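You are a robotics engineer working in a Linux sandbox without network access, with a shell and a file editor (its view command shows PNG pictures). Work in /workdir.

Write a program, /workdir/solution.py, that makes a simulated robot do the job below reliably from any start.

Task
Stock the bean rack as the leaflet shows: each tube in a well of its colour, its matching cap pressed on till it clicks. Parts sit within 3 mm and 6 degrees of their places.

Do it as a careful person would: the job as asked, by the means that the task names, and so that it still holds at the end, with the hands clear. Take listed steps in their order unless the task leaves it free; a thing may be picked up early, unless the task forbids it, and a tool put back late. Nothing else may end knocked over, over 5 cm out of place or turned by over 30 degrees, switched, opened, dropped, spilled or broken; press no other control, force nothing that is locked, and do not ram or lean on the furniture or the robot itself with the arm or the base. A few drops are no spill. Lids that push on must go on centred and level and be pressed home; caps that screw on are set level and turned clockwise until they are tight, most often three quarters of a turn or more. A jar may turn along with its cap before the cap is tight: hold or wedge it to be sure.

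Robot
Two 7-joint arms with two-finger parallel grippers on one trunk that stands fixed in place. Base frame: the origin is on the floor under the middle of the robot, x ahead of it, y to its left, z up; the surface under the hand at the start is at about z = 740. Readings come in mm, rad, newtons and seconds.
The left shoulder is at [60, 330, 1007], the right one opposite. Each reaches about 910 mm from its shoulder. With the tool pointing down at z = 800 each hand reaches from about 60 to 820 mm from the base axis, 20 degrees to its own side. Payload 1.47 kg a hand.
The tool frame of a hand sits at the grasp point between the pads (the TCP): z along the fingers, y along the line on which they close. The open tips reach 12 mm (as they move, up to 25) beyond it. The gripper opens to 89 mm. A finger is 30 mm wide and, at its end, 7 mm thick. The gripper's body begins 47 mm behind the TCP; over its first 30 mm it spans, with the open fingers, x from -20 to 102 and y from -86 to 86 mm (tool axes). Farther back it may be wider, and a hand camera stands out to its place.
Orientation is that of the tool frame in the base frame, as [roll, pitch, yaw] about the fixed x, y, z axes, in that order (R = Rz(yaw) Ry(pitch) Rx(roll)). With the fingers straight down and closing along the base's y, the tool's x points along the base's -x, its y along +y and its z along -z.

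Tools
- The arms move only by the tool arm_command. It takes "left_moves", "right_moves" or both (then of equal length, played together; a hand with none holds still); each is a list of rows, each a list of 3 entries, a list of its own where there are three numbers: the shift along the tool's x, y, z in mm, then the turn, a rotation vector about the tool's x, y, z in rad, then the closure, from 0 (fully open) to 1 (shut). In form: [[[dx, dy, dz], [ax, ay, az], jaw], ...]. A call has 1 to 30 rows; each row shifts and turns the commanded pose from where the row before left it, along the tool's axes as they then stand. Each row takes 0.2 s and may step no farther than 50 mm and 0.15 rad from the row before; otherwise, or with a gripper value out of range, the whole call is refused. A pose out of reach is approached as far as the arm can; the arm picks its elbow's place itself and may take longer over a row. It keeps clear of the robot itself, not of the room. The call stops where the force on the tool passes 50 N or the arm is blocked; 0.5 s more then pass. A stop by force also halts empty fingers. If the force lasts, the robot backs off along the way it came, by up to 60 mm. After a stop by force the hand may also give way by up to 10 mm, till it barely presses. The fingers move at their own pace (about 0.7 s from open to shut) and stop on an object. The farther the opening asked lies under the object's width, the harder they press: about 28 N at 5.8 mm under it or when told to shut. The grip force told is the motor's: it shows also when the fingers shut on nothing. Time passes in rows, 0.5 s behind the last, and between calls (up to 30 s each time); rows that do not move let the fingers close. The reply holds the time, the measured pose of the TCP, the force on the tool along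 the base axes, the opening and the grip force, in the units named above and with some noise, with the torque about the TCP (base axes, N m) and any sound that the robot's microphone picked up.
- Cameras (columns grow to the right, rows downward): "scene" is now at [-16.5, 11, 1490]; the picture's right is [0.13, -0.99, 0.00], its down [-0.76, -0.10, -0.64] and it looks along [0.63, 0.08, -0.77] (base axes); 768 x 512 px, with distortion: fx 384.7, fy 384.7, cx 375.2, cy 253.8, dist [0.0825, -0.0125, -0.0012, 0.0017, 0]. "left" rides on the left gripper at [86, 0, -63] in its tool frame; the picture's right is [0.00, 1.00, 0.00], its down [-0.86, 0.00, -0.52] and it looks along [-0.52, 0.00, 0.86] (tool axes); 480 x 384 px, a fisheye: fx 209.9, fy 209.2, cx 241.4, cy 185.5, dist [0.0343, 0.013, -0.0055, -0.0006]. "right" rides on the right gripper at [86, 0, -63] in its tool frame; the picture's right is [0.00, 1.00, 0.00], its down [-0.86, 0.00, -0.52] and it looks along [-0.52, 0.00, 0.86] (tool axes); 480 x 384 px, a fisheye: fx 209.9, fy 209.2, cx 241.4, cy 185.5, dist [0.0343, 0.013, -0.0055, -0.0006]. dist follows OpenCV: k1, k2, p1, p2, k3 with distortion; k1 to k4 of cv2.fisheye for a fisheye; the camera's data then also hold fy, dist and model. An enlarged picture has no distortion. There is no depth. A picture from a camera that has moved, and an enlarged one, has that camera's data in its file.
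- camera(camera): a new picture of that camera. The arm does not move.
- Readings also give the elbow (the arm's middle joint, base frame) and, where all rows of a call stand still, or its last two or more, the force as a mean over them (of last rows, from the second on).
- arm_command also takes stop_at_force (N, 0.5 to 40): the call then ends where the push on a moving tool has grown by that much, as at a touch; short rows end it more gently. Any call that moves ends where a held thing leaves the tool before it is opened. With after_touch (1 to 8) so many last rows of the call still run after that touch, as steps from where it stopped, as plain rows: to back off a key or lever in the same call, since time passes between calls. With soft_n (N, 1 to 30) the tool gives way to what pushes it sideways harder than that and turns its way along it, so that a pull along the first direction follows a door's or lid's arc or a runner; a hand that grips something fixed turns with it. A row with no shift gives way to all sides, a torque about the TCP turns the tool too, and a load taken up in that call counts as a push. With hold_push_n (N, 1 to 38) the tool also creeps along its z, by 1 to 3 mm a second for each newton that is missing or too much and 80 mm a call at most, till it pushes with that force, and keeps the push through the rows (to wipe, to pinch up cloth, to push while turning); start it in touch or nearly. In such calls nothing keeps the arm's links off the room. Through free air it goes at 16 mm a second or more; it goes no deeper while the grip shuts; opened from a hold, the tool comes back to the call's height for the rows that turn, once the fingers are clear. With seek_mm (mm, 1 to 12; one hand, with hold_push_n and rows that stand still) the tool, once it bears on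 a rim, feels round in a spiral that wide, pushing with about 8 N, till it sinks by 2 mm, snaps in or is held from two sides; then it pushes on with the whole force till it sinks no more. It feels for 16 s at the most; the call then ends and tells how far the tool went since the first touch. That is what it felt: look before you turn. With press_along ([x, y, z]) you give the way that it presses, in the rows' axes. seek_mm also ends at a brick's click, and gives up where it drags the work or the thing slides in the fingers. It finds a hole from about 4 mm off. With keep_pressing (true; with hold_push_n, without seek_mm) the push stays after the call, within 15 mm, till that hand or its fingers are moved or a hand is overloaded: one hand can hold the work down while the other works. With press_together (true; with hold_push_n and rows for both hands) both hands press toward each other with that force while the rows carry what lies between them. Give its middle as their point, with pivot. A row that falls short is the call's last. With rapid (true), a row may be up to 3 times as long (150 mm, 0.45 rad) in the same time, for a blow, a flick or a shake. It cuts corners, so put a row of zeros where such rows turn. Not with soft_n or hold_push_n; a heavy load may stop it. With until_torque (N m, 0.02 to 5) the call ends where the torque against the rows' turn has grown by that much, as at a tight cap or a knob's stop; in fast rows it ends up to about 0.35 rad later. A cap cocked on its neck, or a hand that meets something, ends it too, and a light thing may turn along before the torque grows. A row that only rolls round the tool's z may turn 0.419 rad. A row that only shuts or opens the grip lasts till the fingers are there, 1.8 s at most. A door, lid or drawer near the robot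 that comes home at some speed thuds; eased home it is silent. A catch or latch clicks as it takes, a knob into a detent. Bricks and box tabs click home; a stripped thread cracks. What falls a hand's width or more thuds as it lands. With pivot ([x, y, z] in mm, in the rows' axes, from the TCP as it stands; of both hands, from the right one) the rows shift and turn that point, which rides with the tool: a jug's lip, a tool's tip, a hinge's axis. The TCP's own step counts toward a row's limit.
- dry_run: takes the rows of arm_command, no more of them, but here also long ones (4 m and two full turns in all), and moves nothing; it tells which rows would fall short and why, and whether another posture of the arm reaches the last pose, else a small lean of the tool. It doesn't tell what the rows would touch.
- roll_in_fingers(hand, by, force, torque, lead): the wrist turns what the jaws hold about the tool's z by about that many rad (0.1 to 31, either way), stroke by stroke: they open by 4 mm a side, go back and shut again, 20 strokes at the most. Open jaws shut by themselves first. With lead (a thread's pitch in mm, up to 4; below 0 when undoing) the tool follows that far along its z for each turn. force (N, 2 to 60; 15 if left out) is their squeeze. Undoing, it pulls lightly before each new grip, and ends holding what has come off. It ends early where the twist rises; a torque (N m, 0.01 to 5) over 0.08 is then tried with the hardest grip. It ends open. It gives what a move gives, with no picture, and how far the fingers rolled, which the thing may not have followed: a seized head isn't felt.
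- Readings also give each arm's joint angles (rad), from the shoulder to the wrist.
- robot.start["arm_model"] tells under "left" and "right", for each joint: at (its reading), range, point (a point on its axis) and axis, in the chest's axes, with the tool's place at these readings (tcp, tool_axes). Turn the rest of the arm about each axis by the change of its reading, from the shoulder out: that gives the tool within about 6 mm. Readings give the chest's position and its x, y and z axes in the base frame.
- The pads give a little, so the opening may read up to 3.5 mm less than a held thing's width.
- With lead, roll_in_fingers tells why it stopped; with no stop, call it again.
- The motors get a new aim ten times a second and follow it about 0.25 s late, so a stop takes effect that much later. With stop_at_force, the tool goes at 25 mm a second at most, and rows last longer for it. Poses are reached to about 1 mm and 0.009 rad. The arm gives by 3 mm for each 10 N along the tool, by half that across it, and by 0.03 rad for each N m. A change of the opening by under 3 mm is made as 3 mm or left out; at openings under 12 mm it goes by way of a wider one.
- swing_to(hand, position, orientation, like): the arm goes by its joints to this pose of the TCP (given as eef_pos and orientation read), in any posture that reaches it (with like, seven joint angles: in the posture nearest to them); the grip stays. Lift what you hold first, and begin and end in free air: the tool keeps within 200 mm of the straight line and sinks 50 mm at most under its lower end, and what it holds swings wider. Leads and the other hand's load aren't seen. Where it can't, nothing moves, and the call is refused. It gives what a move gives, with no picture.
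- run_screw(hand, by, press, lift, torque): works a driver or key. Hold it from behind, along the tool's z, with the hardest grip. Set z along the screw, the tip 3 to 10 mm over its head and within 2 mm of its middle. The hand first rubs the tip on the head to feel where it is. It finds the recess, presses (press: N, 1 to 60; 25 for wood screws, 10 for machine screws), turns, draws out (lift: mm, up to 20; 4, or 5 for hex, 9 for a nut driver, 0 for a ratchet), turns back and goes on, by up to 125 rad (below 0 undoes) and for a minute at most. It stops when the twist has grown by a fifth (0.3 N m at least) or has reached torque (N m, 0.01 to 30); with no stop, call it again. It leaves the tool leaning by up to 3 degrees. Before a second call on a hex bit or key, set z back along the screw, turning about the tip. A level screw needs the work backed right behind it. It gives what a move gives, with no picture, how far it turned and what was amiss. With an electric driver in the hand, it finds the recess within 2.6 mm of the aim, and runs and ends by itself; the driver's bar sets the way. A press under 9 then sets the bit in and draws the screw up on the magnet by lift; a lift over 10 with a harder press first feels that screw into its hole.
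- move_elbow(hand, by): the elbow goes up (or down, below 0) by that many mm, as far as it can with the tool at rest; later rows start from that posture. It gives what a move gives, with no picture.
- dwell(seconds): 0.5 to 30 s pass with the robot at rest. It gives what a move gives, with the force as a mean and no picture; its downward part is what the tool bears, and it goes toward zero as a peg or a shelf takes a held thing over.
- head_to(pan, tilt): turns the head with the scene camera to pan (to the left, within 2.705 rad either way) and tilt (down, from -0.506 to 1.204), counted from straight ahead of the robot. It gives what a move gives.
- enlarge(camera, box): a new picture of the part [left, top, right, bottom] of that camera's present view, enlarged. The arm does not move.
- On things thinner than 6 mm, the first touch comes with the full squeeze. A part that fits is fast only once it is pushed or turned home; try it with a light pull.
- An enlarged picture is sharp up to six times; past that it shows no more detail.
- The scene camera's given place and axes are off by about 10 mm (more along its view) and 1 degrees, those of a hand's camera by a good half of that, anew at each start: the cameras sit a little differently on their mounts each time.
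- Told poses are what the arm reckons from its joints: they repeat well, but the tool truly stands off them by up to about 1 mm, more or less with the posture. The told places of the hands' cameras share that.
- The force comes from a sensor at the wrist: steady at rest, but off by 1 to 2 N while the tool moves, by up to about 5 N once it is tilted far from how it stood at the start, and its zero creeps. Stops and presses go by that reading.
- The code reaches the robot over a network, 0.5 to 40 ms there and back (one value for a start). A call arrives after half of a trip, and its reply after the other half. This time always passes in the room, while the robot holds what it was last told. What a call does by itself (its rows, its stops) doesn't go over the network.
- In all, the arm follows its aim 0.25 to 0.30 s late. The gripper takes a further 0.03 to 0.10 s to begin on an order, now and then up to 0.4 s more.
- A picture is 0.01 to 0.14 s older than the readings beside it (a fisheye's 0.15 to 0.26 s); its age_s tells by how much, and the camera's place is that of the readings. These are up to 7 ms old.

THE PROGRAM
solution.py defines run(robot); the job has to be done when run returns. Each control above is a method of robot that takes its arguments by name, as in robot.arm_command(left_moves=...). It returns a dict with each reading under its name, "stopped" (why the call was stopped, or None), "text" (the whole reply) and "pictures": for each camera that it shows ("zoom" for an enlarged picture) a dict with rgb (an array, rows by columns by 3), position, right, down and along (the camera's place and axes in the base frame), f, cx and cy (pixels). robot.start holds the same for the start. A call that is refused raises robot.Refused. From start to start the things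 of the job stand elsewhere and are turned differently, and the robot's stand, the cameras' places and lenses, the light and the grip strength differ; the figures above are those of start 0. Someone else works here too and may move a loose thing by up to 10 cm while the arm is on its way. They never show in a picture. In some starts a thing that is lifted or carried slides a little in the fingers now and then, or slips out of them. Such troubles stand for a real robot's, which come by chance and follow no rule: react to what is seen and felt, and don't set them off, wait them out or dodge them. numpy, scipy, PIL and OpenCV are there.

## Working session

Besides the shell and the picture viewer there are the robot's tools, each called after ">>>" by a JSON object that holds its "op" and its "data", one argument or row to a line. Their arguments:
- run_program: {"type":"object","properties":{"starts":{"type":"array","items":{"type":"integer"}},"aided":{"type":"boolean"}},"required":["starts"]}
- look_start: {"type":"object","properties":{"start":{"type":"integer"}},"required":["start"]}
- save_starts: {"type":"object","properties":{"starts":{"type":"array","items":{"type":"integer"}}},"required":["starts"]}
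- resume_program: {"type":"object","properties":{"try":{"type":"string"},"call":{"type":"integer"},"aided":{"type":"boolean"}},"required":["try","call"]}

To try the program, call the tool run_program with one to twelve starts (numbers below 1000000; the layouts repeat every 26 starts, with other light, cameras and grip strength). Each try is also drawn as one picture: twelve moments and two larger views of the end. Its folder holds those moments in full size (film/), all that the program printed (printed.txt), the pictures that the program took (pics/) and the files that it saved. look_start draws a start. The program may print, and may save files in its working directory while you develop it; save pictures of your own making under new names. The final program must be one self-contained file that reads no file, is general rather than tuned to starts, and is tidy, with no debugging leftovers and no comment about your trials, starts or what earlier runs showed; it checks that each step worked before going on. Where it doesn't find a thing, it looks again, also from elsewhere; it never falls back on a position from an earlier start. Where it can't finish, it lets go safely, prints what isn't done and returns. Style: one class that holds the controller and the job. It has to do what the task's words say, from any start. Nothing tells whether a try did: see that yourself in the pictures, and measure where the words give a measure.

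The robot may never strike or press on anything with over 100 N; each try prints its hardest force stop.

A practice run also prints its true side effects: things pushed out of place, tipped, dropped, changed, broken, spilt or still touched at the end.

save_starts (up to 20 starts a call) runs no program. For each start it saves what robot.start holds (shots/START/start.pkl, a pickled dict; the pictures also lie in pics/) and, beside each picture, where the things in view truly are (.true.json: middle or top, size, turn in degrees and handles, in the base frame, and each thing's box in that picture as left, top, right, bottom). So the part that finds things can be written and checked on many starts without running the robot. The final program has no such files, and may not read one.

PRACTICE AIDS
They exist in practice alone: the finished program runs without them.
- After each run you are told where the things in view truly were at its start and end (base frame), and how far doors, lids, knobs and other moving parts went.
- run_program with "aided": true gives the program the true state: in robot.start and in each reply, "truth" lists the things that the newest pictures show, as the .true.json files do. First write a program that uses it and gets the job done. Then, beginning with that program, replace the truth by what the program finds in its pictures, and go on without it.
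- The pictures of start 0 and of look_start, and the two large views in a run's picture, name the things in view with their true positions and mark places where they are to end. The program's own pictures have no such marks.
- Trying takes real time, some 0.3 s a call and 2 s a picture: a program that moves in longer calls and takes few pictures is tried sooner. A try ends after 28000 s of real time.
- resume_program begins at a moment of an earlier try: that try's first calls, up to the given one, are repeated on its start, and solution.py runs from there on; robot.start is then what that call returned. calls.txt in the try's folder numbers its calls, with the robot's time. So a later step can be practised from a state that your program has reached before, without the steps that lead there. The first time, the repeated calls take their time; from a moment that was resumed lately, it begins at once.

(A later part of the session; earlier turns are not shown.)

```bash
cd /workdir && sed -n 1,480p solution.py
```

```text
"""Stock the bean rack as its leaflet shows.

The leaflet's order: the outer, then the inner tubes of the high row, their caps in the same order,
the tubes of the low row, their caps, the mister and last the funnel.

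Lengths are in mm and poses in the base frame. A part is a body of revolution, placed by the middle
of its underside (base) and the unit vector towards its top (axis).
"""
from contextlib import suppress
from functools import reduce
from itertools import combinations, islice, pairwise, product
from types import SimpleNamespace as Record

import cv2
import numpy as np
from scipy.optimize import least_squares
from scipy.spatial.transform import Rotation

UP = np.array([0.0, 0.0, 1.0])
SIDE = {"left": 1, "right": -1}
COLOURS = ("red", "green", "blue")

# The furniture and the rack. The rack's x runs along it, its y towards the high row.
TABLE_Z = 740.0
BOARD_SIZE, BOARD_HEIGHT = 216.0, 10.0
COLLAR_RADIUS, COLLAR_HEIGHT = 21.5, 10.0
WOOD_RGB = np.array([1.34, 1.0, 0.67])
WORK_AREA = np.array([[x, y, z] for x in (190, 970) for y in (-720, 760) for z in (TABLE_Z, TABLE_Z + 150)])
LEAFLET_AREA = np.array([[x, y, z] for x in (620, 1050) for y in (-480, 480) for z in (TABLE_Z, TABLE_Z + 340)])
LEAFLET_WIDTH, LEAFLET_LEAN = 423.0, np.radians(29.5)
RACK_HALF = np.array([138.0, 56.0])
HIGH_TIER, LOW_TIER, WELL_DEPTH = 46.0, 28.0, 18.0
WELLS = np.array([[54.0 * (i - 1.5), 28.0, HIGH_TIER] for i in range(4)]
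                 + [[54.0 * (i - 2), -28.0, LOW_TIER] for i in range(5)])
RINGED_WELLS = (0, 1, 2, 3, 5, 6, 7)
RING_MIDDLES, RING_RADII = WELLS[list(RINGED_WELLS)], (17.0, 21.9)
RACK_LEEWAY, RACK_OPENING = (46.0, np.radians(28)), 72.0
STEPS = (("tube", (0, 3)), ("tube", (1, 2)), ("cap", (0, 3)), ("cap", (1, 2)),
         ("tube", (5, 6, 7)), ("cap", (5, 6, 7)), ("mister", (4,)), ("funnel", (8,)))
SEATS = [(kind, well) for kind, wells in STEPS for well in wells]
CAP_OVERLAP = 11.5
PRESS_GAP, PUSH_GAP, HARDEST_PRESS = 6.0, 7.0, 43.0
TRIES = 6

# The parts. profile: its corners (height, radius); slope: that of its axis when it lies on its side;
# solid: cylinders (from, to, radius) that enclose it; grips: those that it is taken by; mark: the one that it is
# measured by; skin: cones (from, radius, to, radius, look, weight) that it is recognised by.
# A part without a colour also has rims (height, radius) that show as edges, and a wall's thickness.
SHAPES = {
    "tube": Record(
        height=98.0, profile=[(0, 15.3), (98, 15.3)], slope=0.0,
        solid=[(0, 98, 15.3)], grips=[(14, 98, 15.0)], mark=(47.9, 66.1, 15.2),
        skin=[(48, 15.3, 66, 15.3, "own", 1.0), (5, 11, 46, 11, "dark", 0.3),
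              (68, 11, 80, 11, "dark", 0.3), (90, 9, 98, 9, "dark", -0.3)]),
    "cap": Record(
        height=17.0, profile=[(0, 18.0), (17, 18.0)], slope=0.0,
        solid=[(0, 17, 18.0)], grips=[(0, 17, 18.0)], mark=(0.0, 16.6, 17.6),
        skin=[(0, 17.6, 17, 17.6, "own", 1.0), (17, 17.6, 17, 0, "own", 1.0), (0, 0, 0, 17.6, "own", 1.0)]),
    "mister": Record(
        height=92.0, profile=[(0, 15.0), (57, 15.0), (65, 9.5), (80, 9.5), (81, 6.5), (92, 6.5)], slope=0.0,
        solid=[(0, 63, 15.2), (63, 80, 10.0), (80, 92, 6.5)],
        grips=[(20, 57, 15.0), (66, 80, 9.5)], mark=(25.0, 47.0, 15.2),
        skin=[(25, 15.2, 47, 15.2, "label", 1.0), (0, 15, 25, 15, "amber", 0.7), (47, 15, 57, 15, "amber", 0.7),
              (57, 15, 65, 9.5, "amber", 0.7), (0, 0, 0, 15, "amber", 0.7), (66, 9.5, 80, 9.5, "black", 1.0),
              (81, 6.5, 92, 6.5, "black", 1.0), (80, 9.5, 92, 0, "black", 0.5)],
        rims=[(0.4, 14.8), (25, 15.2), (47, 15.2), (91.8, 6.3)], wall=16.0),
    "funnel": Record(
        height=46.0, profile=[(0, 15.0), (22, 15.0), (38, 25.0), (46, 25.0)], slope=0.263,
        solid=[(0, 24, 15.0), (24, 31, 20.0), (31, 46, 25.0)],
        grips=[(38, 46, 25.0), (1, 20, 15.0)], mark=(46.0, 46.0, 25.0),
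        skin=[(46, 25, 46, 21, "mirror", 2.0), (46, 21, 46, 0, "grey", 0.3), (0, 15, 22, 15, "mirror", 0.8),
              (22, 15, 38, 25, "mirror", 0.8), (38, 25, 46, 25, "mirror", 0.8)],
        rims=[(46, 25.0), (46, 22.5), (0, 15.0), (0, 12.5)], wall=2.5),
}
TELLING_LOOKS = {**dict.fromkeys(COLOURS, ("tube", "cap")),
                 "label": ("mister",), "amber": ("mister",), "grey": ("funnel",)}

# The hand, in its tool frame.
CAMERA_AT = np.array([86.0, 0.0, -63.0])
CAMERA_AXES = np.array([[0.0, -0.857, -0.515], [1.0, 0.0, 0.0], [0.0, -0.515, 0.857]])
CLEAR_SIGHT = np.array([-0.242, 0.0, 0.970])
FULL_OPENING = 88.8
FINGER_PLAY = 8.0
# Boxes (x, y and z from and to). A finger's are measured outward from its pad and from its tip.
FINGER_BOXES = [(-16, 16, 0, 7.3, -39.5, 0), (-8.5, 8.5, 7.3, 14.3, -46, -8.5), (-14.5, 14.5, 4, 17.5, -53, -39.5),
                (-10, 10, 17, 26, -60, -45), (-10, 10, 26, 35, -68, -53), (-7, 7, 35, 51, -80, -63)]
BODY_BOXES = [(-22, 30, -52, 52, -77, -47), (-37, 37, -52, 52, -150, -77), (-56, -33, -25, 25, -120, -83),
              (76, 107, -14, 14, -90, -57), (36, 80, -6, 6, -125, -80), (-50, 50, -50, 50, -185, -150),
              (-40, 40, -40, 40, -310, -185)]
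LEANS = np.radians([0, *(sign * lean for lean in (10, 20, 32, 45, 55, 70, 90, 110, 124, 135) for sign in (1, -1))])
STEEPEST_TILT = np.radians(60)
FULL_STRETCH, WRIST_BEHIND, WRIST_ASIDE = 636.0, 250.0, 67.0
FINGERS_DOWN = np.diag([1.0, -1.0, -1.0])

# The left arm; the right one is its mirror image. Views are offsets of the hand's camera from what it looks at.
SHOULDER = np.array([60.0, 330.0, 1007.0])
PARKING = np.array([330.0, 520.0, 1030.0])
CRUISING_Z, CARRYING_Z = TABLE_Z + 135, TABLE_Z + 40
GENTLE_STEP = (20.0, 0.12)
UP_AND_IN = np.array([0.0, -0.8, 0.0, 0.4, 0.0, 0.0, 0.0])
HEAD_TILT = 0.86
CALIBRATION_VIEWS = ((-60, 130, 290, 1.2), (-140, 0, 210, 0.0), (-90, -110, 260, -1.2), (-60, 140, 340, 0.0))
SURVEY_VIEWS = ((-110, -220, 330), (-90, 240, 330))

# Heights of everything on the table are mapped in 1 mm cells, widened by each of these margins.
MAP_ORIGIN, MAP_SHAPE = np.array([100.0, -850.0]), (1020, 1700)
MARGINS = (1, 3, 6, 10, 22)
MARGIN_COSTS = np.array([np.inf, 4.0, 1.5, 0.5, 0.0])


def unit(vector):
    vector = np.asarray(vector, float)
    return vector / np.maximum(np.linalg.norm(vector, axis=-1, keepdims=True), 1e-9)


def turn(rotation_vector):
    return Rotation.from_rotvec(rotation_vector).as_matrix()


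def angle_between(a, b):
    return np.arccos(np.clip(np.sum(unit(a) * unit(b), axis=-1), -1, 1))


def shortest_turn(a, b):
    """The rotation that takes direction a to direction b."""
    return turn(unit(np.cross(a, b)) * angle_between(a, b)[..., None])


def frame_along(axis):
    """Axes (columns) whose z is the given direction and whose y is level."""
    y = unit(np.cross(UP, axis) + [0.0, 1e-7, 0.0])
    return np.stack([np.cross(y, axis), y, axis], axis=-1)


def circle(count, start=0.0, span=2 * np.pi):
    """Unit vectors in the xy plane, spread evenly over an arc."""
    angles = start + span * (np.arange(count) + 0.5) / count
    return np.column_stack([np.cos(angles), np.sin(angles), np.zeros(count)])


def box_points(boxes, spacing):
    """Points on the surfaces of boxes."""
    clouds = []
    for box in np.reshape(boxes, (-1, 3, 2)):
        ticks = [np.linspace(low, high, int(np.ceil((high - low) / spacing)) + 1) for low, high in box]
        grid = np.array(list(product(*ticks)))
        clouds.append(grid[np.any((grid == box[:, 0]) | (grid == box[:, 1]), axis=1)])
    return np.vstack(clouds)


def sample(image, pixels):
    """Bilinear values of an image at pixels of any shape (..., 2); NaN outside it."""
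    flat = np.nan_to_num(pixels, nan=-9).reshape(-1, 2).clip(-9, 3e4).astype(np.float32)
    grid = np.pad(flat, ((0, -len(flat) % 1024), (0, 0))).reshape(-1, 1024, 2)
    values = cv2.remap(image, grid, None, cv2.INTER_LINEAR, borderValue=(np.nan,) * 4)
    return values.reshape(-1, *image.shape[2:])[:len(flat)].reshape(*pixels.shape[:-1], *image.shape[2:])


class BeanRackStocker:
    """Sees, plans and moves. A failed action raises RuntimeError, and its step is then tried afresh."""

    def __init__(self, robot):
        self.robot = robot
        self.reading = dict(robot.start)
        self.random = np.random.default_rng(1)
        self.lenses = dict(robot.start["pictures"])
        self.mount = {camera: np.zeros(6) for camera in ("scene", *SIDE)}
        self.gains = {}
        self.jaw = {hand: 0.0 for hand in SIDE}
        self.clicks = 0
        self.held = {hand: None for hand in SIDE}
        self.parked = set()
        self.rack = None
        self.rack_home = None
        self.leaflet = None
        self.boards = []
        self.collars = []
        self.bare_table = None
        self.loose = []
        self.stocked = {}
        self.clicked = set()
        self.setbacks = 0

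    def call(self, control, **arguments):
        reply = getattr(self.robot, control)(**arguments)
        self.reading.update(reply)
        self.clicks += any(line.startswith("heard") and ("snap" in line or "click" in line)
                           for line in reply["text"].splitlines())
        return reply

    def pose(self, hand):
        axes = Rotation.from_euler("xyz", self.reading[hand + "_orientation"]).as_matrix()
        return np.array(self.reading[hand + "_eef_pos"]), axes

    # ------------------------------------------------------------------ pictures

    def told_camera(self, camera):
        if camera in SIDE:
            position, axes = self.pose(camera)
            return position + axes @ CAMERA_AT, axes @ CAMERA_AXES
        lens = self.lenses[camera]
        return lens["position"], np.column_stack([lens["right"], lens["down"], lens["along"]])

    def true_camera(self, camera, told):
        """A camera's place and axes, with the error of its mount taken out."""
        position, axes = told
        return position + axes @ self.mount[camera][:3], axes @ turn(self.mount[camera][3:])

    def lens_box(self, camera, low, high):
        """The box of the distorted picture whose enlargement covers these undistorted directions."""
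        lens = self.lenses[camera]
        grid = np.stack(np.meshgrid(*np.linspace(low, high, 7).T), axis=-1).reshape(-1, 2)
        matrix = np.array([[lens["f"], 0, lens["cx"]], [0, lens["fy"], lens["cy"]], [0, 0, 1]])
        if lens["model"] == "fisheye":
            pixels = cv2.fisheye.distortPoints(grid[None], matrix, lens["dist"])
        else:
            rays = np.column_stack([grid, np.ones(len(grid))])
            pixels = cv2.projectPoints(rays, np.zeros(3), np.zeros(3), matrix, lens["dist"])[0]
        u, v = np.moveaxis(pixels.reshape(7, 7, 2), 2, 0)
        size = np.array(lens["rgb"].shape[1::-1])
        first = np.clip([u[:, 0].max() - 2, v[0].max() - 2], 0, size - 12)
        last = np.clip([u[:, -1].min() + 2, v[-1].min() + 2], first + 12, size)
        return [float(edge) for edge in (*first, *last)]

    def look(self, camera, points, tiles=(1, 1)):
        """An undistorted view that shows the points, pieced together from enlarged pictures."""
        self.call("dwell", seconds=0.5)
        position, axes = self.true_camera(camera, self.told_camera(camera))
        seen = (points - position) @ axes
        field = np.array([1.3, 1.1] if camera in SIDE else [0.92, 0.62])
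        directions = np.clip(seen[:, :2] / np.maximum(seen[:, 2:], 1.0), -field, field)
        low, high = directions.min(axis=0), directions.max(axis=0)
        step = (high - low) / tiles
        pictures = []
        for index in np.ndindex(*tiles):
            box = self.lens_box(camera, low + step * index, low + step * index + step)
            pictures.append(self.call("enlarge", camera=camera, box=box)["pictures"]["zoom"])
        picture = pictures[0] if len(pictures) == 1 else self.stitch(pictures, low, high)
        return self.make_view(camera, picture)

    @staticmethod
    def stitch(pictures, low, high):
        """Blend enlarged pictures of one camera, which share their axes, into one."""
        f = np.median([picture["f"] for picture in pictures])
        size = tuple(int(extent) + 2 for extent in (high - low) * f)
        centre = -low * f
        total, weights = np.zeros((*size[::-1], 3), np.float32), np.zeros(size[::-1], np.float32)
        for picture in pictures:
            scale = f / picture["f"]
            shift = centre - scale * np.array([picture["cx"], picture["cy"]])
            warp = np.column_stack([np.eye(2) * scale, shift])
            rows, columns = (np.minimum(np.arange(n), np.arange(n)[::-1]) for n in picture["rgb"].shape[:2])
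            weight = cv2.warpAffine(np.minimum.outer(rows, columns).astype(np.float32), warp, size)
            total += weight[..., None] * cv2.warpAffine(picture["rgb"], warp, size, borderMode=cv2.BORDER_REPLICATE)
            weights += weight
        rgb = np.where(weights[..., None] > 0, total / np.maximum(weights, 1e-6)[..., None], np.nan)
        return dict(pictures[-1], rgb=rgb, f=f, cx=centre[0], cy=centre[1])

    def make_view(self, camera, picture):
        """A view balanced in colour and brightness on the table's wood, as this camera first saw it."""
        rgb = picture["rgb"].astype(np.float32)
        if camera not in self.gains:
            pixels = rgb[::4, ::4].reshape(-1, 3)
            warmth = (pixels[:, 0] - pixels[:, 2]) / (pixels[:, 0] + pixels[:, 2] + 1)
            wood = pixels[(np.abs(warmth - 0.34) < 0.14) & (pixels[:, 1] > 0.62 * pixels[:, 0])]
            self.gains[camera] = 130 * WOOD_RGB / np.median(wood, axis=0)
        told = picture["position"], np.column_stack([picture["right"], picture["down"], picture["along"]])
        return Record(camera=camera, told=told, f=picture["f"], centre=np.array([picture["cx"], picture["cy"]]),
                      rgb=cv2.GaussianBlur(rgb * self.gains[camera].astype(np.float32), (0, 0), 0.6), maps={})

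    def eye(self, view):
        return self.true_camera(view.camera, view.told)[0]

    def project(self, view, points):
        position, axes = self.true_camera(view.camera, view.told)
        seen = (points - position) @ axes
        return seen[..., :2] / np.maximum(seen[..., 2:], 1e-3) * view.f + view.centre

    def shows(self, view, point):
        """Whether a point and what lies within 20 mm of it are in a view."""
        pixels = self.project(view, point + np.vstack([np.eye(3), -np.eye(3)]) * 20)
        return bool(np.isfinite(sample(view.rgb, pixels)).all())

    def rays(self, view, pixels):
        axes = self.true_camera(view.camera, view.told)[1]
        flat = (np.asarray(pixels, float) - view.centre) / view.f
        return unit(np.concatenate([flat, np.ones_like(flat[..., :1])], axis=-1) @ axes.T)

    def at_height(self, view, pixels, z):
        eye, rays = self.eye(view), self.rays(view, pixels)
        return eye + rays * (z - eye[2]) / np.minimum(rays[..., 2:], -1e-3)

    def pixels_per_mm(self, view, point):
        position, axes = self.true_camera(view.camera, view.told)
        return view.f / max((point - position) @ axes[:, 2], 20.0)

    def cue(self, view, look):
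        """How much each pixel has a certain look, from -1 to 1."""
        if look not in view.maps:
            self.remember(view, look, np.clip(self.raw_cue(view, look), -1, 1))
        return view.maps[look]

    @staticmethod
    def remember(view, key, image):
        """Keep an image that was derived from a view, along with the last few before it."""
        view.maps = dict([*view.maps.items(), (key, image)][-4:])

    def raw_cue(self, view, look):
        red, green, blue = np.moveaxis(view.rgb, 2, 0)
        if look == "any":
            return np.log(view.rgb / 130 + 0.2) / 2
        if look == "red":
            return ((red - green - np.abs(green - blue)) / (red + 25) - 0.34) / 0.2
        if look == "green":
            return ((green - np.maximum(red, blue)) / (green + 20) - 0.03) / 0.2
        if look == "blue":
            return ((blue - np.maximum(red, green)) / (blue + 20) - 0.13) / 0.2
        if look == "ring":
            return reduce(np.maximum, (self.raw_cue(view, colour) for colour in COLOURS))
        light = (red + green + blue) / 3
        warmth = (red - blue) / (red + blue + 8)
        if look == "amber":
            return np.minimum((warmth - 0.5) / 0.1, -self.raw_cue(view, "red"))
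        if look == "board":
            return np.minimum((green / (red + 1) - 0.805) / 0.03, (warmth - 0.17) / 0.04)
        if look == "grey":
            return np.minimum((0.19 - warmth) / 0.08, 0.3 - 4 * self.raw_cue(view, "ring"))
        if look == "shade":
            return -np.log((light + 10) / 110) / 2
        if look == "label":
            return reduce(np.minimum, [(0.25 - warmth) / 0.08, (light - 70) / 25, 0.3 - 4 * self.raw_cue(view, "ring")])
        if look == "black":
            return np.minimum((0.25 - warmth) / 0.1, (85 - light) / 25)
        size = int(45 * self.pixels_per_mm(view, self.at_height(view, np.array(light.shape[::-1]) / 2, TABLE_Z))) | 1
        around = cv2.morphologyEx(cv2.blur(np.nan_to_num(light), (5, 5)), cv2.MORPH_CLOSE, np.ones((size, size)))
        return (0.68 - light / (around + 1)) / 0.15

    def covered(self, view, bodies):
        """The mask of pixels that show any of the convex bodies, each given by its corners."""
        mask = np.zeros(view.rgb.shape[:2], np.uint8)
        position, axes = self.true_camera(view.camera, view.told)
        for corners in bodies:
            corners = corners[(corners - position) @ axes[:, 2] > 15]
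            if len(corners) > 2:
                cv2.fillConvexPoly(mask, cv2.convexHull(self.project(view, corners).round().astype(np.int32)), 1)
        return mask > 0

    # ------------------------------------------------------------------ fitting outlines to edges

    def trace(self, view, points, tangents, outwards, look, reach):
        """Seek the edge beside each outline point, up to reach mm away, where a look ends.

        Returns the points, the normal of the plane through the eye and the edge, each point's distance
        to that plane and whether an edge was there."""
        normals = unit(np.cross(points - self.eye(view), tangents))
        normals *= np.sign(np.sum(normals * outwards, axis=1, keepdims=True))
        step = max(0.5 / self.pixels_per_mm(view, points.mean(axis=0)), reach / 40)
        offsets = np.arange(-round(reach / step) - 5, round(reach / step) + 6) * step
        pixels = self.project(view, points[:, None] + normals[:, None] * offsets[:, None])
        profile = sample(self.cue(view, look), pixels)
        drop = np.nan_to_num(profile[:, :-8] - profile[:, 8:])
        drop = np.abs(drop).max(axis=2) if look == "any" else drop
        rows, peak = np.arange(len(points)), np.argmax(drop * (1 - 0.3 * (offsets[4:-4] / reach) ** 2), axis=1)
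        least_drop = 0.07 if look in ("shade", "any") else 0.6
        found = (drop[rows, peak] > least_drop) & (peak > 0) & (peak < drop.shape[1] - 1)
        window = peak[:, None] + np.arange(9)
        colours = np.nan_to_num(sample(view.rgb, pixels[rows[:, None], window]))
        slope = np.einsum("nkc,nc->nk", np.diff(colours, axis=1), colours[:, -1] - colours[:, 0])
        slope = np.maximum(slope - 0.25 * slope.max(axis=1, keepdims=True), 0) + 1e-9
        return points, normals, np.sum(slope * (offsets[window[:, 1:]] - step / 2), axis=1) / slope.sum(axis=1), found

    def fit(self, views, outline_of, origin, axes, slack, reaches, slack_axes=np.eye(3)):
        """Move a body's frame till its outline lies on the edges in the views.

        outline_of(origin, axes, eye) gives the pieces of the outline; slack is the expected error of the
        first guess (three shifts, three turns). Also returns the share of the outline on an edge in each view."""
        first_origin, first_axes, shares = origin, axes, []
        basis = np.kron(np.eye(2), slack_axes)
        stiffness = basis / np.square(slack) @ basis.T
        for reach in reaches:
            traces = [(index, self.trace(view, *piece, reach)) for index, view in enumerate(views)
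                      for piece in outline_of(origin, axes, self.eye(view)) if len(piece[0])]
            owners = np.concatenate([np.full(len(trace[0]), index) for index, trace in traces])
            points, normals, misses, found = (np.concatenate(column) for column in zip(*(t for _, t in traces)))
            jacobian = np.hstack([normals, np.cross(points - origin, normals)])
            moved = np.concatenate([origin - first_origin, Rotation.from_matrix(axes @ first_axes.T).as_rotvec()])
            trust = found * np.array([1.0 if view.camera in SIDE else 0.15 for view in views])[owners]
            change = np.zeros(6)
            for scale in (reach, reach / 2, reach / 4, reach / 4):
                weights = trust / (1 + ((misses - jacobian @ change) / scale) ** 2) ** 2 / (0.3 + scale) ** 2
                change = np.linalg.solve((jacobian.T * weights) @ jacobian + stiffness,
                                         (jacobian.T * weights) @ misses - stiffness @ moved)
            origin, axes = origin + change[:3], turn(change[3:]) @ axes
            on_edge = found & (np.abs(misses - jacobian @ change) < 0.55 * reach)
            shares = np.bincount(owners, on_edge) / np.bincount(owners)
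        return origin, axes, shares
    # ------------------------------------------------------------------ the rack, the leaflet and the table

    def on_rack(self, points):
        return self.rack.origin + np.asarray(points) @ self.rack.axes.T

    def rack_yaw(self):
        return np.arctan2(self.rack.axes[1, 0], self.rack.axes[0, 0])

    @staticmethod
    def ring_outline(origin, axes, _eye):
        radial = np.tile(circle(32), (2 * len(RINGED_WELLS), 1))
        centres = np.repeat(RING_MIDDLES, 64, axis=0)
        radii = np.tile(np.repeat(RING_RADII, 32), len(RINGED_WELLS))[:, None]
        outwards = radial * np.sign(radii - np.mean(RING_RADII))
        points = origin + (centres + radii * radial) @ axes.T
        return [(points, np.cross(UP, radial) @ axes.T, outwards @ axes.T, "ring")]

    def ring_match(self, view, origins, yaws):
        """How well the pattern of rings and stocked caps, at each origin and yaw, matches the colours in a view."""
        blur, match = 2 * self.pixels_per_mm(view, origins.mean(axis=0)), 0.0
        for well in RINGED_WELLS:
            look = self.rack.colours[well] if self.rack else "ring"
            spots = WELLS[well] + np.vstack([circle(10) * np.mean(RING_RADII), circle(2) * 3])
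            if ("cap", well) in self.stocked:
                spots = self.stocked["cap", well].base + UP * SHAPES["cap"].height + circle(10) * 14
            colourful = cv2.GaussianBlur((self.cue(view, look) > 0).astype(np.float32), (0, 0), blur)
            points = origins[:, None] + spots @ turn(np.outer(-yaws, UP))
            values = np.nan_to_num(sample(colourful, self.project(view, points)))
            match += np.sqrt(np.maximum(values[:, :10].mean(axis=1) - values[:, 10:].sum(axis=1) / 2, 0))
        return match

    def best_ring_pose(self, view, origins, yaws):
        """Climb from the best of the given rack poses to the best match near them."""
        for spread in (6.0, 4.0, 2.5, 1.5, 0.0):
            match = self.ring_match(view, origins, yaws)
            best = np.repeat(np.argsort(-match)[:20], 40)
            noise = self.random.normal(size=(len(best), 3)) * spread
            origins, yaws = origins[best] + noise * [1, 1, 0], yaws[best] + noise[:, 2] / 70
        return origins[0], turn(UP * yaws[0])

    def find_rack(self, view):
        """Seek the rack anywhere in a view; its rings' colours are read the first time."""
        _, _, stats, centres = cv2.connectedComponentsWithStats((self.cue(view, "ring") > 0).astype(np.uint8))
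        spots = self.at_height(view, centres[1:][stats[1:, cv2.CC_STAT_AREA] > 40], TABLE_Z + HIGH_TIER)
        spots = spots[np.all((spots > WORK_AREA[0]) & (spots < WORK_AREA[-1]), axis=1)]
        yaws = np.arange(0, 2 * np.pi, 0.06)
        wells = np.einsum("nij,wj->wni", turn(np.outer(yaws, UP)), RING_MIDDLES * [1, 1, 0] + UP * HIGH_TIER)
        origins = (spots[:, None, None] - wells).reshape(-1, 3)
        if not len(origins):
            raise RuntimeError("no rack in view")
        if self.stocked:
            origins = self.rack.origin + self.random.normal(size=(60000, 3)) * [50, 50, 0]
            yaws = self.rack_yaw() + self.random.normal(size=len(origins)) * 0.25
        origin, axes = self.best_ring_pose(view, origins, np.resize(yaws, len(origins)))
        slack = [9, 9, 0.1, 1e-4, 1e-4, 0.1]
        origin, axes, shares = self.fit([view], self.ring_outline, origin, axes, slack, (4, 3, 2))
        if shares[0] < 0.25:
            raise RuntimeError("no rack in view")
        colours = self.rack.colours if self.rack else {}
        self.rack = Record(origin=origin, axes=axes, colours=colours)
        for well in set(RINGED_WELLS) - set(colours):
            pixels = self.project(view, self.on_rack(WELLS[well] + circle(40) * np.mean(RING_RADII)))
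            colours[well] = max(COLOURS, key=lambda colour: np.sum(sample(self.cue(view, colour), pixels) > 0))

    def in_plain_sight(self, view, points):
        """Which of the points a view shows, hidden neither by a stocked or held part nor by the fingers."""
        rays = points[:, None] + unit(self.eye(view) - points)[:, None] * np.arange(2, 200, 5.0)[:, None]
        visible = np.isfinite(sample(view.rgb, self.project(view, points))[:, 0])
        for part in self.stocked_parts() + [self.held_part(hand) for hand in SIDE if self.held[hand]]:
            visible &= self.distance_to(part, rays).min(axis=1) > 0.5
        if view.camera in SIDE:
            (position, axes), opening = self.pose(view.camera), self.reading[view.camera + "_grip_width"]
            rays = (rays - position) @ axes
            rays[..., 1] = np.abs(rays[..., 1])
            for box in np.reshape(FINGER_BOXES, (-1, 3, 2)) + [[0], [opening / 2], [self.tip_length(opening)]]:
                visible &= ~np.all((rays > box[:, 0] - 1.5) & (rays < box[:, 1] + 1.5), axis=2).any(axis=1)
        return visible

    def follow_rack(self, view, least_share=0.3):
        """Update the rack's pose on the rings that a view shows. Returns how much higher it seems to stand."""
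        visible = self.in_plain_sight(view, self.ring_outline(self.rack.origin, self.rack.axes, None)[0][0])
        if visible.sum() < 30:
            return 0.0
```

```bash
cd /workdir && sed -n 480,930p solution.py
```

```text
        def visible_outline(*frame):
            return [(*(column[visible] for column in piece[:3]), piece[3]) for piece in self.ring_outline(*frame)]

        slack, reaches = [2.5, 2.5, 0.8, 1e-4, 1e-4, 0.01], (3, 2, 1.2, 1)
        origin, axes, shares = self.fit([view], visible_outline, self.rack.origin, self.rack.axes, slack, reaches)
        if shares[0] < least_share and visible.sum() > 90:
            raise RuntimeError("the rack is no longer where it was")
        if shares[0] < 0.45:
            return 0.0
        self.rack.origin, self.rack.axes = np.append(origin[:2], TABLE_Z), turn(UP * np.arctan2(axes[1, 0], axes[0, 0]))
        return origin[2] - TABLE_Z

    def rings_seen(self, view):
        """A view's camera and told pose, and the rings' middles in that camera's frame; None if they do not show."""
        noise = self.random.normal(size=(1500, 3))
        origins, yaws = self.rack.origin + noise * [18, 18, 0], self.rack_yaw() + noise[:, 2] * 0.04
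        origin, axes = self.best_ring_pose(view, origins, yaws)
        slack = [30, 30, 30, 0.05, 0.05, 0.08]
        origin, axes, shares = self.fit([view], self.ring_outline, origin, axes, slack, (5, 3, 2, 1.2, 1.0))
        if shares[0] < 0.45:
            return None
        position, camera_axes = self.true_camera(view.camera, view.told)
        return view.camera, view.told, (origin + RING_MIDDLES @ axes.T - position) @ camera_axes

    def calibrate(self, sightings):
        """Find the rack's pose and the mounts' errors that make all these sightings of its rings agree."""
        cameras = sorted({camera for camera, _, _ in sightings})
        expected = np.array([6.0, 6.0, 8.0, 0.012, 0.012, 0.012])

        def misfit(values):
            self.rack.origin, self.rack.axes = np.append(values[:2], TABLE_Z), turn(UP * values[2])
            self.mount.update(zip(cameras, values[3:].reshape(-1, 6) * expected))
            terms = [values[3:] * 0.7]
            for camera, told, rings in sightings:
                position, axes = self.true_camera(camera, told)
                terms.append((position + rings @ axes.T - self.on_rack(RING_MIDDLES)).ravel())
            return np.concatenate(terms)

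        mounts = [self.mount[camera] / expected for camera in cameras]
        guess = np.concatenate([self.rack.origin[:2], [self.rack_yaw()], *mounts])
        misses = misfit(least_squares(misfit, guess, loss="soft_l1", x_scale="jac").x)[6 * len(cameras):]
        if len(sightings) < 2 * len(CALIBRATION_VIEWS) or np.sqrt(np.mean(misses ** 2)) > 1.2:
            raise RuntimeError("the views of the rack do not agree")

    def find_leaflet(self, view):
        """The leaflet is the pale four-sided sheet that stands on the table, leaning back."""
        light = np.nan_to_num(view.rgb.mean(axis=2)) * (self.cue(view, "grey") > 0)
        for share in (0.7, 0.6, 0.8, 0.5):
            pale = (light > share * np.percentile(light, 98)).astype(np.uint8)
            contours, _ = cv2.findContours(cv2.morphologyEx(pale, cv2.MORPH_CLOSE, np.ones((5, 5))),
                                           cv2.RETR_EXTERNAL, cv2.CHAIN_APPROX_SIMPLE)
            for contour in sorted(contours, key=cv2.contourArea, reverse=True)[:3]:
                hull = cv2.convexHull(contour).astype(np.float32)
                if len(hull) < 4:
                    continue
                quad = cv2.approxPolyN(hull, 4).reshape(4, 2)
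                filled = cv2.contourArea(contour) / cv2.contourArea(quad)
                quad = quad[np.argsort(quad[:, 1])]
                top, foot = (pair[np.argsort(pair[:, 0])] for pair in (quad[:2], quad[2:]))
                foot, rays, eye = self.at_height(view, foot, TABLE_Z + 2), self.rays(view, top), self.eye(view)
                along = unit(foot[1] - foot[0])
                normal = turn(-along * LEAFLET_LEAN) @ np.cross(along, UP)
                corners = np.vstack([foot, eye + rays * ((foot[0] - eye) @ normal / (rays @ normal))[:, None]])
                widths = np.linalg.norm(corners[1::2] - corners[::2], axis=1)
                if filled > 0.7 and np.abs(widths - LEAFLET_WIDTH).max() < 35:
                    self.leaflet = Record(corners=corners, along=along, normal=normal)
                    return
        raise RuntimeError("no leaflet in view")

    def plan_view(self, view, image, z):
        """An image of the view as it would look from above at height z: 2 mm a pixel, x down the rows."""
        x, y = np.meshgrid(np.arange(0, 1200, 2.0), np.arange(-1000, 1000, 2.0), indexing="ij")
        return sample(image, self.project(view, np.stack([x, y, np.full_like(x, z)], axis=-1)))

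    @staticmethod
    def from_plan(cells):
        return np.asarray(cells, float)[..., ::-1] * 2 + [0, -1000]

    def map_boards(self, views):
        """Find the two square boards that the parts came on, and the wooden collars on them."""
        top, size = TABLE_Z + BOARD_HEIGHT, int(BOARD_SIZE / 2)
        votes = np.nan_to_num([self.plan_view(view, self.cue(view, "board"), top) for view in views], nan=-1)
        votes = np.sort(votes, axis=0)[-2:].mean(axis=0).astype(np.float32)
        self.boards, inside = [], np.zeros(votes.shape, np.uint8)
        rows, middle, squares = slice(200, 450), int(self.rack.origin[1] + 1000) // 2, []
        for degrees in range(-45, 45):
            kernel = np.zeros((size * 3 // 2 + 1,) * 2, np.float32)
            box = cv2.boxPoints(((0, 0), (size, size), degrees))
            cv2.fillConvexPoly(kernel, np.round(16 * (box + len(kernel) // 2)).astype(np.int32), 1, shift=4)
            match = cv2.filter2D(votes, -1, kernel / kernel.sum())[rows]
            for side, columns in enumerate((slice(middle - 240, middle), slice(middle, middle + 240))):
                _, best, _, cell = cv2.minMaxLoc(match[:, columns])
                squares.append((side, best, box + cell + [columns.start, rows.start]))
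        for side in (0, 1):
            _, best, box = max((square for square in squares if square[0] == side), key=lambda square: square[1])
            if best > -0.2:
                self.boards.append(self.from_plan(box))
                cv2.fillConvexPoly(inside, box.astype(np.int32), 1)
        radius = 2 * np.hypot(*np.mgrid[-14:15, -14:15])
        rim, beside = np.abs(radius - 19) < 1.3, (np.abs(radius - 14.5) < 1.3) | (np.abs(radius - 23.5) < 1.3)
        kernel = (beside / beside.sum() - rim / rim.sum()).astype(np.float32)
        response = 0
        for view in views:
            shade = self.plan_view(view, self.cue(view, "shade"), top + COLLAR_HEIGHT)
            shade = np.nan_to_num(shade - cv2.blur(np.nan_to_num(shade), (15, 15)))
            response = response + cv2.filter2D(np.clip(shade, -0.08, 0.08), -1, kernel) / len(views)
        peaks = (response == cv2.dilate(response, np.ones((17, 17)))) & (response > 0.017) & (inside > 0)
        self.collars = list(self.from_plan(np.argwhere(peaks)[:, ::-1]))

    def map_bare_table(self, view):
        """For each spot of the plan, how far the table's wood lies bare around it."""
        red, green, blue = cv2.split(cv2.GaussianBlur(self.plan_view(view, view.rgb, TABLE_Z), (0, 0), 1.5))
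        wood = (np.abs(green - 0.745 * red) < 0.07 * red) & (np.abs(blue - 0.5 * red) < 0.11 * red) & (green > 62)
        self.bare_table = 2 * cv2.distanceTransform(np.pad(wood, 1).astype(np.uint8), cv2.DIST_L2, 5)[1:-1, 1:-1]

    # ------------------------------------------------------------------ the parts

    @staticmethod
    def posed(part, base, axis):
        return Record(kind=part.kind, colour=part.colour, base=np.array(base, float), axis=unit(axis))

    def turned(self, part, axis):
        """A part with another axis through the middle of its mark."""
        return self.posed(part, self.mark_middle(part) - axis * np.mean(SHAPES[part.kind].mark[:2]), axis)

    def within(self, part, origin, axes):
        """A part's pose in the frame with this origin and these axes."""
        return self.posed(part, (part.base - origin) @ axes, part.axis @ axes)

    def out_of(self, part, origin, axes):
        """The pose in the base frame of a part that is given in the frame with this origin and these axes."""
        return self.posed(part, origin + axes @ part.base, axes @ part.axis)

    def stocked_parts(self):
        return [self.out_of(part, self.rack.origin, self.rack.axes) for part in self.stocked.values()]

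    def held_part(self, hand):
        return self.out_of(self.held[hand], *self.pose(hand))

    @staticmethod
    def name(part):
        return f"{part.colour} {part.kind}" if part.colour else part.kind

    @staticmethod
    def mark_middle(part):
        return part.base + part.axis * np.mean(SHAPES[part.kind].mark[:2])

    @staticmethod
    def hull_points(part, margin=0.0):
        rim = circle(12) @ frame_along(part.axis).T
        return np.vstack([part.base + part.axis * height + rim * (radius + margin)
                          for start, end, radius in SHAPES[part.kind].solid
                          for height in (start - margin, end + margin)])

    @staticmethod
    def lowest_z(kind, bases, axes):
        slant = np.sqrt(np.maximum(1 - axes[..., 2] ** 2, 0))
        corners = [axes[..., 2] * height - slant * radius for height, radius in SHAPES[kind].profile]
        return bases[..., 2] + np.min(corners, axis=0)

    @staticmethod
    def distance_to(part, points):
        """How far points lie outside a part."""
        along = (points - part.base) @ part.axis
        across = np.linalg.norm(points - part.base - along[..., None] * part.axis, axis=-1)
        return np.min([np.hypot(np.maximum(across - radius, 0), along - np.clip(along, start, end))
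                       for start, end, radius in SHAPES[part.kind].solid], axis=0)

    @staticmethod
    def outline(part, base, axis, eye):
        """The edges of a part that an eye sees, in pieces: points, tangents, outward directions and look."""
        shape, height = SHAPES[part.kind], (eye - base) @ axis
        towards = eye - base - axis * height
        distance = max(np.linalg.norm(towards), 1e-6)

        def rim(arc, level, size, outwards):
            return arc * size + UP * level, np.cross(UP, arc), np.broadcast_to(outwards, arc.shape)

        def flanks(low, first, high, last):
            cosine = (first + (last - first) * (height - low) / (high - low)) / distance
            grazing, count = np.arccos(np.clip(cosine, -1, 1)), int((high - low) / 2.2) * (abs(cosine) < 1)
            sides = np.repeat(circle(2, -2 * grazing, 4 * grazing), count, axis=0)
            shares, line = np.tile(np.linspace(0.1, 0.9, count), 2), sides * (last - first) + UP * (high - low)
            return sides * first + UP * low + line * shares[:, None], line, sides

        if part.colour:
            start, end, radius = shape.mark
            limit = np.arccos(min(radius / distance, 1.0))
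            count = int(16 * limit) + 2
            near, far = circle(count, -0.92 * limit, 1.84 * limit), circle(52 - count, limit, 2 * (np.pi - limit))
            pieces = [(*flanks(start, radius, end, radius), part.colour)]
            for level, outwards in ((start, -UP), (end, UP)):
                if part.kind == "cap" and (height - level) * outwards[2] > 0:
                    pieces.append((*rim(far, level, radius, far), part.colour))
                    pieces.append((*rim(near, level, radius, -near), "shade"))
                else:
                    pieces.append((*rim(near, level, radius, outwards), part.colour))
        else:
            edges = [flanks(*low, *high) for low, high in zip(shape.profile, shape.profile[1:])]
            edges += [rim(circle(int(2.5 * size)), level, size, UP) for level, size in shape.rims]
            points, tangents, outwards = (np.vstack(column) for column in zip(*edges))
            rays = points[:, None] + unit([distance, 0, height] - points)[:, None] * np.arange(1, 100, 0.9)[:, None]
            outside = np.interp(rays[..., 2], *np.transpose(shape.profile), left=0, right=0)
            depths = outside - np.linalg.norm(rays[..., :2], axis=-1)
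            seen = ~np.any((depths > 0.3) & (depths < shape.wall - 0.3), axis=1)
            pieces = [(points[seen], tangents[seen], outwards[seen], "any")]
        frame = np.array([towards / distance, np.cross(axis, towards / distance), axis])
        return [(base + points @ frame, tangents @ frame, outwards @ frame, look)
                for points, tangents, outwards, look in pieces]

    def measure(self, part, views, slack, reaches, slack_axes=np.eye(3)):
        """Refine a part's pose on its edges. The result's shares tell how much of it each view shows."""
        middle = np.mean(SHAPES[part.kind].mark[:2])
        origin, axes, shares = self.fit(
            views, lambda origin, frame, eye: self.outline(part, origin - frame[:, 2] * middle, frame[:, 2], eye),
            self.mark_middle(part), frame_along(part.axis), slack, reaches, slack_axes)
        measured = self.posed(part, origin - axes[:, 2] * middle, axes[:, 2])
        measured.shares = shares
        return measured

    def gap_under(self, part):
        """How far a part has to rise to rest on the table or on a board."""
        gaps = TABLE_Z + np.array([0.0, BOARD_HEIGHT]) - self.lowest_z(part.kind, part.base, part.axis)
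        hull = self.hull_points(part)
        foot = tuple(hull[hull[:, 2] < hull[:, 2].min() + 2, :2].mean(axis=0))
        inside = max([cv2.pointPolygonTest(board.astype(np.float32), foot, True) for board in self.boards], default=-99)
        return gaps[np.argmin(np.abs(gaps) + [3 * (inside > 8), 3 * (inside < -8)])]

    def at_rest(self, part, views):
        """Measure a loose part. It rests on the table or a board, and stands or lies flat unless it shows a lean."""
        part = free = self.measure(part, views, [3, 3, 3, 0.15, 0.15, 0.15], (3, 2, 2))
        slope = SHAPES[part.kind].slope
        for axis, limit in ((UP, 0.3), (-UP, 0.3), (unit([*unit(free.axis[:2]), slope]), 0.12 + slope / 2)):
            if (lean := angle_between(free.axis, axis)) < limit:
                flat = self.measure(self.turned(free, axis), views, [3, 3, 3, 1e-5, 1e-5, 0.1], (3, 2, 2))
                if lean < 0.4 * limit or flat.shares.mean() > free.shares.mean() - 0.04:
                    part = flat
        if part.kind == "tube":
            ways = part, self.turned(part, -part.axis)
            merits = [self.score(way, views) + 350 * way.axis[2] - 60 * abs(self.gap_under(way)) for way in ways]
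            ways[1].shares = part.shares
            part = ways[int(merits[1] > merits[0] + 40)]
        gap = self.gap_under(part)
        part.base[2] += gap * (abs(gap) < 6.5)
        return part

    @staticmethod
    def skin_points(kind):
        """Patches of a part's surface, by look: their places, normals, areas and weights in its own frame."""
        patches = {}
        for start, first, end, last, look, weight in SHAPES[kind].skin:
            length = np.hypot(end - start, last - first)
            count = int(np.ceil(length / (12 if look == "dark" else 6.5)))
            for row in range(count):
                share = (row + 0.5) / count
                radius = first + share * (last - first)
                rim = circle(int(np.clip(radius, 5, 18)), row)
                normals = (rim * (end - start) + UP * (first - last)) / length
                area = np.full(len(rim), 2 * np.pi * radius / len(rim) * length / count)
                places = rim * radius + UP * (start + share * (end - start))
                patches.setdefault(look, []).append(np.column_stack([places, normals, area * weight]))
        return {look: np.vstack(rows) for look, rows in patches.items()}

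    def evidence(self, part, skin, bases, axes, views):
        """For each pose, the area in the views that looks as the part would, less the area that does not."""
        frames, scores = frame_along(axes).transpose(0, 2, 1), np.zeros(len(bases))
        for look, patches in skin.items():
            points, normals = bases[:, None] + patches[:, :3] @ frames, patches[:, 3:6] @ frames
            for view in views:
                sight = unit(self.eye(view) - points)
                facing = np.maximum(np.einsum("npi,npi->np", sight, normals), 0)
                weights = facing * patches[:, 6]
                if look == "mirror":
                    weights = weights * (2 * facing * normals[..., 2] - sight[..., 2] > 0.15)
                cue = self.free_cue(view, {"own": part.colour, "mirror": "grey"}.get(look, look))
                scores += np.nansum(sample(cue, self.project(view, points)) * weights, axis=1)
        return scores

    def score(self, part, views):
        return self.evidence(part, self.skin_points(part.kind), part.base[None], part.axis[None], views)[0]

    def free_cue(self, view, look):
        """A cue, slightly blurred, that says nothing where the known things of that look are."""
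        if ("free", look) not in view.maps:
            cue = np.clip(self.raw_cue(view, look), -1, 1)
            stocked = self.stocked_parts()
            known = [self.hull_points(part, 2.0) for part in stocked
                     if part.kind == "cap" and part.colour == look or look not in COLOURS]
            if look in COLOURS:
                band = np.vstack([circle(12) * 17 + UP * height for height in SHAPES["tube"].mark[:2]])
                known += [part.base + band for part in stocked if (part.kind, part.colour) == ("tube", look)]
                known += [self.on_rack(WELLS[well] + circle(16) * 24)
                          for well, colour in self.rack.colours.items() if colour == look]
            elif look != "amber":
                known += [self.leaflet.corners, self.rack_corners()]
            mask = self.covered(view, known)
            cue[mask] = np.minimum(cue[mask], -0.15)
            self.remember(view, ("free", look), cv2.GaussianBlur(cue, (0, 0), 1.0))
        return view.maps["free", look]

    def rack_corners(self):
        length, width = RACK_HALF + 2
        return self.on_rack(list(product((-length, length), (-width, width), (0, HIGH_TIER))))

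    def over_table(self, place):
        return np.all(place > WORK_AREA[0] - 5) and np.all(place < WORK_AREA[-1]) and self.leaflet_distance(place) > 5

    def blobs(self, view, mask):
        """The middles of the blobs in a mask that may be of a part, the largest first."""
        mask = cv2.morphologyEx(mask.astype(np.uint8), cv2.MORPH_OPEN, np.ones((2, 2)))
        _, _, stats, centres = cv2.connectedComponentsWithStats(mask)
        scales = np.array([self.pixels_per_mm(view, spot) for spot in self.at_height(view, centres, TABLE_Z + 30)])
        areas = stats[:, cv2.CC_STAT_AREA] / scales ** 2
        return centres[[index for index in np.argsort(-areas) if 35 < areas[index] < 5000]]

    def sightings(self, views, look):
        """Places over the table where blobs of one look in two views meet."""
        blobs = [(self.eye(view), self.rays(view, self.blobs(view, self.free_cue(view, look) > 0))) for view in views]
        places = []
        for (eye_a, rays_a), (eye_b, rays_b) in combinations(blobs, 2):
            for ray_a, ray_b in product(rays_a, rays_b):
                ranges = np.linalg.lstsq(np.column_stack([ray_a, -ray_b]), eye_b - eye_a, rcond=None)[0]
                near_a, near_b = eye_a + ray_a * ranges[0], eye_b + ray_b * ranges[1]
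                places.append((np.linalg.norm(near_a - near_b), (near_a + near_b) / 2))
        places.sort(key=lambda entry: entry[0])
        return [place for miss, place in places if miss < 22 and self.over_table(place)]

    def best_pose(self, part, place, views, axis=None):
        """Let a swarm of poses around a place, with any axis or the given one, climb to the best supported."""
        shape, skin, count = SHAPES[part.kind], self.skin_points(part.kind), 120 if axis is None else 40
        middle, freedom = np.mean(shape.mark[:2]), 0.04 * (axis is None)

        def worth(middles, axes):
            bases = middles - axes * middle
            sunk = np.maximum(TABLE_Z - 2 - self.lowest_z(part.kind, bases, axes), 0)
            return self.evidence(part, skin, bases, axes, views) - 40 * sunk

        def jitter(count):
            return self.random.normal(size=(count, 3)) * self.random.random((count, 1))

        axes = np.tile(axis, (count, 1)) if axis is not None else unit(np.vstack([circle(40), jitter(count - 40)]))
        middles = place + 5 * jitter(count)
        middles[::2] += axes[::2] * (middle - self.random.uniform(0, shape.height, (count // 2, 1)))
        middles[:, 2] += np.maximum(TABLE_Z - self.lowest_z(part.kind, middles - axes * middle, axes), 0)
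        scores = worth(middles, axes)
        for spread in np.geomspace(6, 0.8, 16):
            new_middles = middles + jitter(len(axes)) * spread
            new_axes = unit(axes + jitter(len(axes)) * spread * freedom)
            new_scores = worth(new_middles, new_axes)
            better = new_scores > scores
            middles[better], axes[better], scores[better] = new_middles[better], new_axes[better], new_scores[better]
            order = np.argsort(-scores)
            order = np.concatenate([order[:len(order) * 3 // 4], order[:len(order) // 6]])
            middles, axes, scores = middles[order], axes[order], scores[order]
        best = self.posed(part, middles[0] - axes[0] * middle, axes[0])
        best.score = scores[0]
        return best

    def wrong_way_round(self, cap, view):
        """Above 0 if a view shows a cap's unevenly shaded hollow as its top, or its even top as its hollow."""
        facing = unit(self.eye(view) - self.mark_middle(cap)) @ cap.axis
        if abs(facing) < 0.2 or not self.shows(view, self.mark_middle(cap)):
            return 0.0
        face = cap.base + cap.axis * SHAPES["cap"].height * (facing > 0)
        points = face + np.multiply.outer(np.linspace(4, 14.5, 8), circle(40) @ frame_along(cap.axis).T)
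        light = np.log(np.nan_to_num(sample(view.rgb, self.project(view, points))).mean(axis=-1) + 5)
        return min(np.percentile(np.abs(np.diff(light, axis=0)), 85) - 0.1, 0.04) * facing

    def rated(self, part, views):
        """Measure a guess, and rate it by the area that looks right (score) and by its edges (support)."""
        part = self.at_rest(part, views)
        if part.kind == "cap" and part.shares @ [self.wrong_way_round(part, view) for view in views] > 0:
            part = self.at_rest(self.turned(part, -part.axis), views)
        part.score, part.support = self.score(part, views), np.sort(part.shares)[-2:].mean()
        return part

    def part_at(self, kinds, colour, place, views):
        """The part that best explains what the views show at a place, or None."""
        guesses = [self.best_pose(Record(kind=kind, colour=colour), place, views, axis)
                   for kind in kinds for axis in (None, UP)]
        best = max(guesses, key=lambda guess: guess.score)
        guesses = [guess for guess in guesses if guess.kind == best.kind and guess.score > max(0.5 * best.score, 100)]
        if not guesses:
            return None
        if best.kind == "cap":
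            guesses = [self.turned(guess, guess.axis * np.sign(guess.axis[2] + 1e-9)) for guess in guesses]
            guesses += [self.turned(best, axis) for axis in unit(UP + 0.5 * circle(5))]
        if best.kind == "funnel":
            lying = unit(circle(10) + UP * SHAPES["funnel"].slope)
            fallen = [self.best_pose(best, place, views, axis) for axis in (-UP, *lying)]
            guesses += [self.measure(guess, views, [6, 6, 6, 0.3, 0.3, 0.3], (7, 5, 4))
                        for guess in sorted(fallen, key=lambda guess: -guess.score)[:4]]
        part = max((self.rated(guess, views) for guess in guesses), key=lambda guess: guess.shares.sum())
        return part if part.support > 0.45 and part.score > 100 else None

    def find_parts(self, views):
        """Update the list of loose parts: follow the known ones that the views cover, and seek new ones."""
        unseen = [part for part in self.loose if sum(self.shows(view, self.mark_middle(part)) for view in views) < 2]
        followed = [self.rated(part, views) for part in self.loose if not any(part is other for other in unseen)]
        found = [part for part in followed if part.shares.max() > 0.55 and part.support > 0.3]
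        for look, kinds in TELLING_LOOKS.items():
            tried = []
            for place in self.sightings(views, look):
                sure = [part for part in found + unseen if part.support > 0.6]
                if (all(self.distance_to(part, place) > 4 for part in sure)
                        and all(np.linalg.norm(place - other) > 14 for other in tried)):
                    tried.append(place)
                    found += filter(None, [self.part_at(kinds, look if look in COLOURS else None, place, views)])
        self.loose = []
        found.sort(key=lambda part: -part.score * part.support)
        for part in sorted(found + unseen, key=lambda part: part.support < 0.6):
            core = part.base + np.outer(np.linspace(0.15, 0.85, 5) * SHAPES[part.kind].height, part.axis)
            twins = sum(self.name(other) == self.name(part) for other in self.loose + self.stocked_parts())
            if (all(self.distance_to(other, core).min() > 5 for other in self.loose)
                    and twins < max(list(self.rack.colours.values()).count(part.colour), 1)):
                self.loose.append(part)

    # ------------------------------------------------------------------ room for the hand

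    def leaflet_distance(self, points):
        """A lower bound of the distance to the leaflet and the stand behind it."""
        corners, along, normal = self.leaflet.corners, self.leaflet.along, self.leaflet.normal
        normals = np.array([normal, along, -along, UP])
        return np.max(points @ normals.T - np.max(corners @ normals.T, axis=0), axis=-1)

    @staticmethod
    def cells(points):
        rows, columns = (np.clip(points[..., i] - MAP_ORIGIN[i] + 0.5, 0, MAP_SHAPE[i] - 1).astype(np.int32)
                         for i in (0, 1))
        return rows * MAP_SHAPE[1] + columns

    def add_part(self, heights, part):
        rim = circle(170) @ frame_along(part.axis).T
        for start, end, radius in SHAPES[part.kind].solid:
            profile = [(height, radius) for height in np.arange(start, end, 0.7)]
            profile += list(product((start, end), np.arange(radius, 0, -0.7)))
            points = np.vstack([part.base + part.axis * height + rim * size for height, size in profile])
            np.maximum.at(heights.ravel(), self.cells(points), points[:, 2].astype(np.float32))

    def terrain(self, without=None, parts=None):
        """The height of the top of everything over the table, once for each of the margins."""
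        heights = np.full(MAP_SHAPE, TABLE_Z, np.float32)

        def slab(corners, z):
            cells = np.round(16 * (np.asarray(corners)[:, 1::-1] - MAP_ORIGIN[::-1])).astype(np.int32)
            cv2.fillConvexPoly(heights, cv2.convexHull(cells), float(z), shift=4)

        for board in self.boards:
            slab(board, TABLE_Z + BOARD_HEIGHT)
        for collar in self.collars:
```

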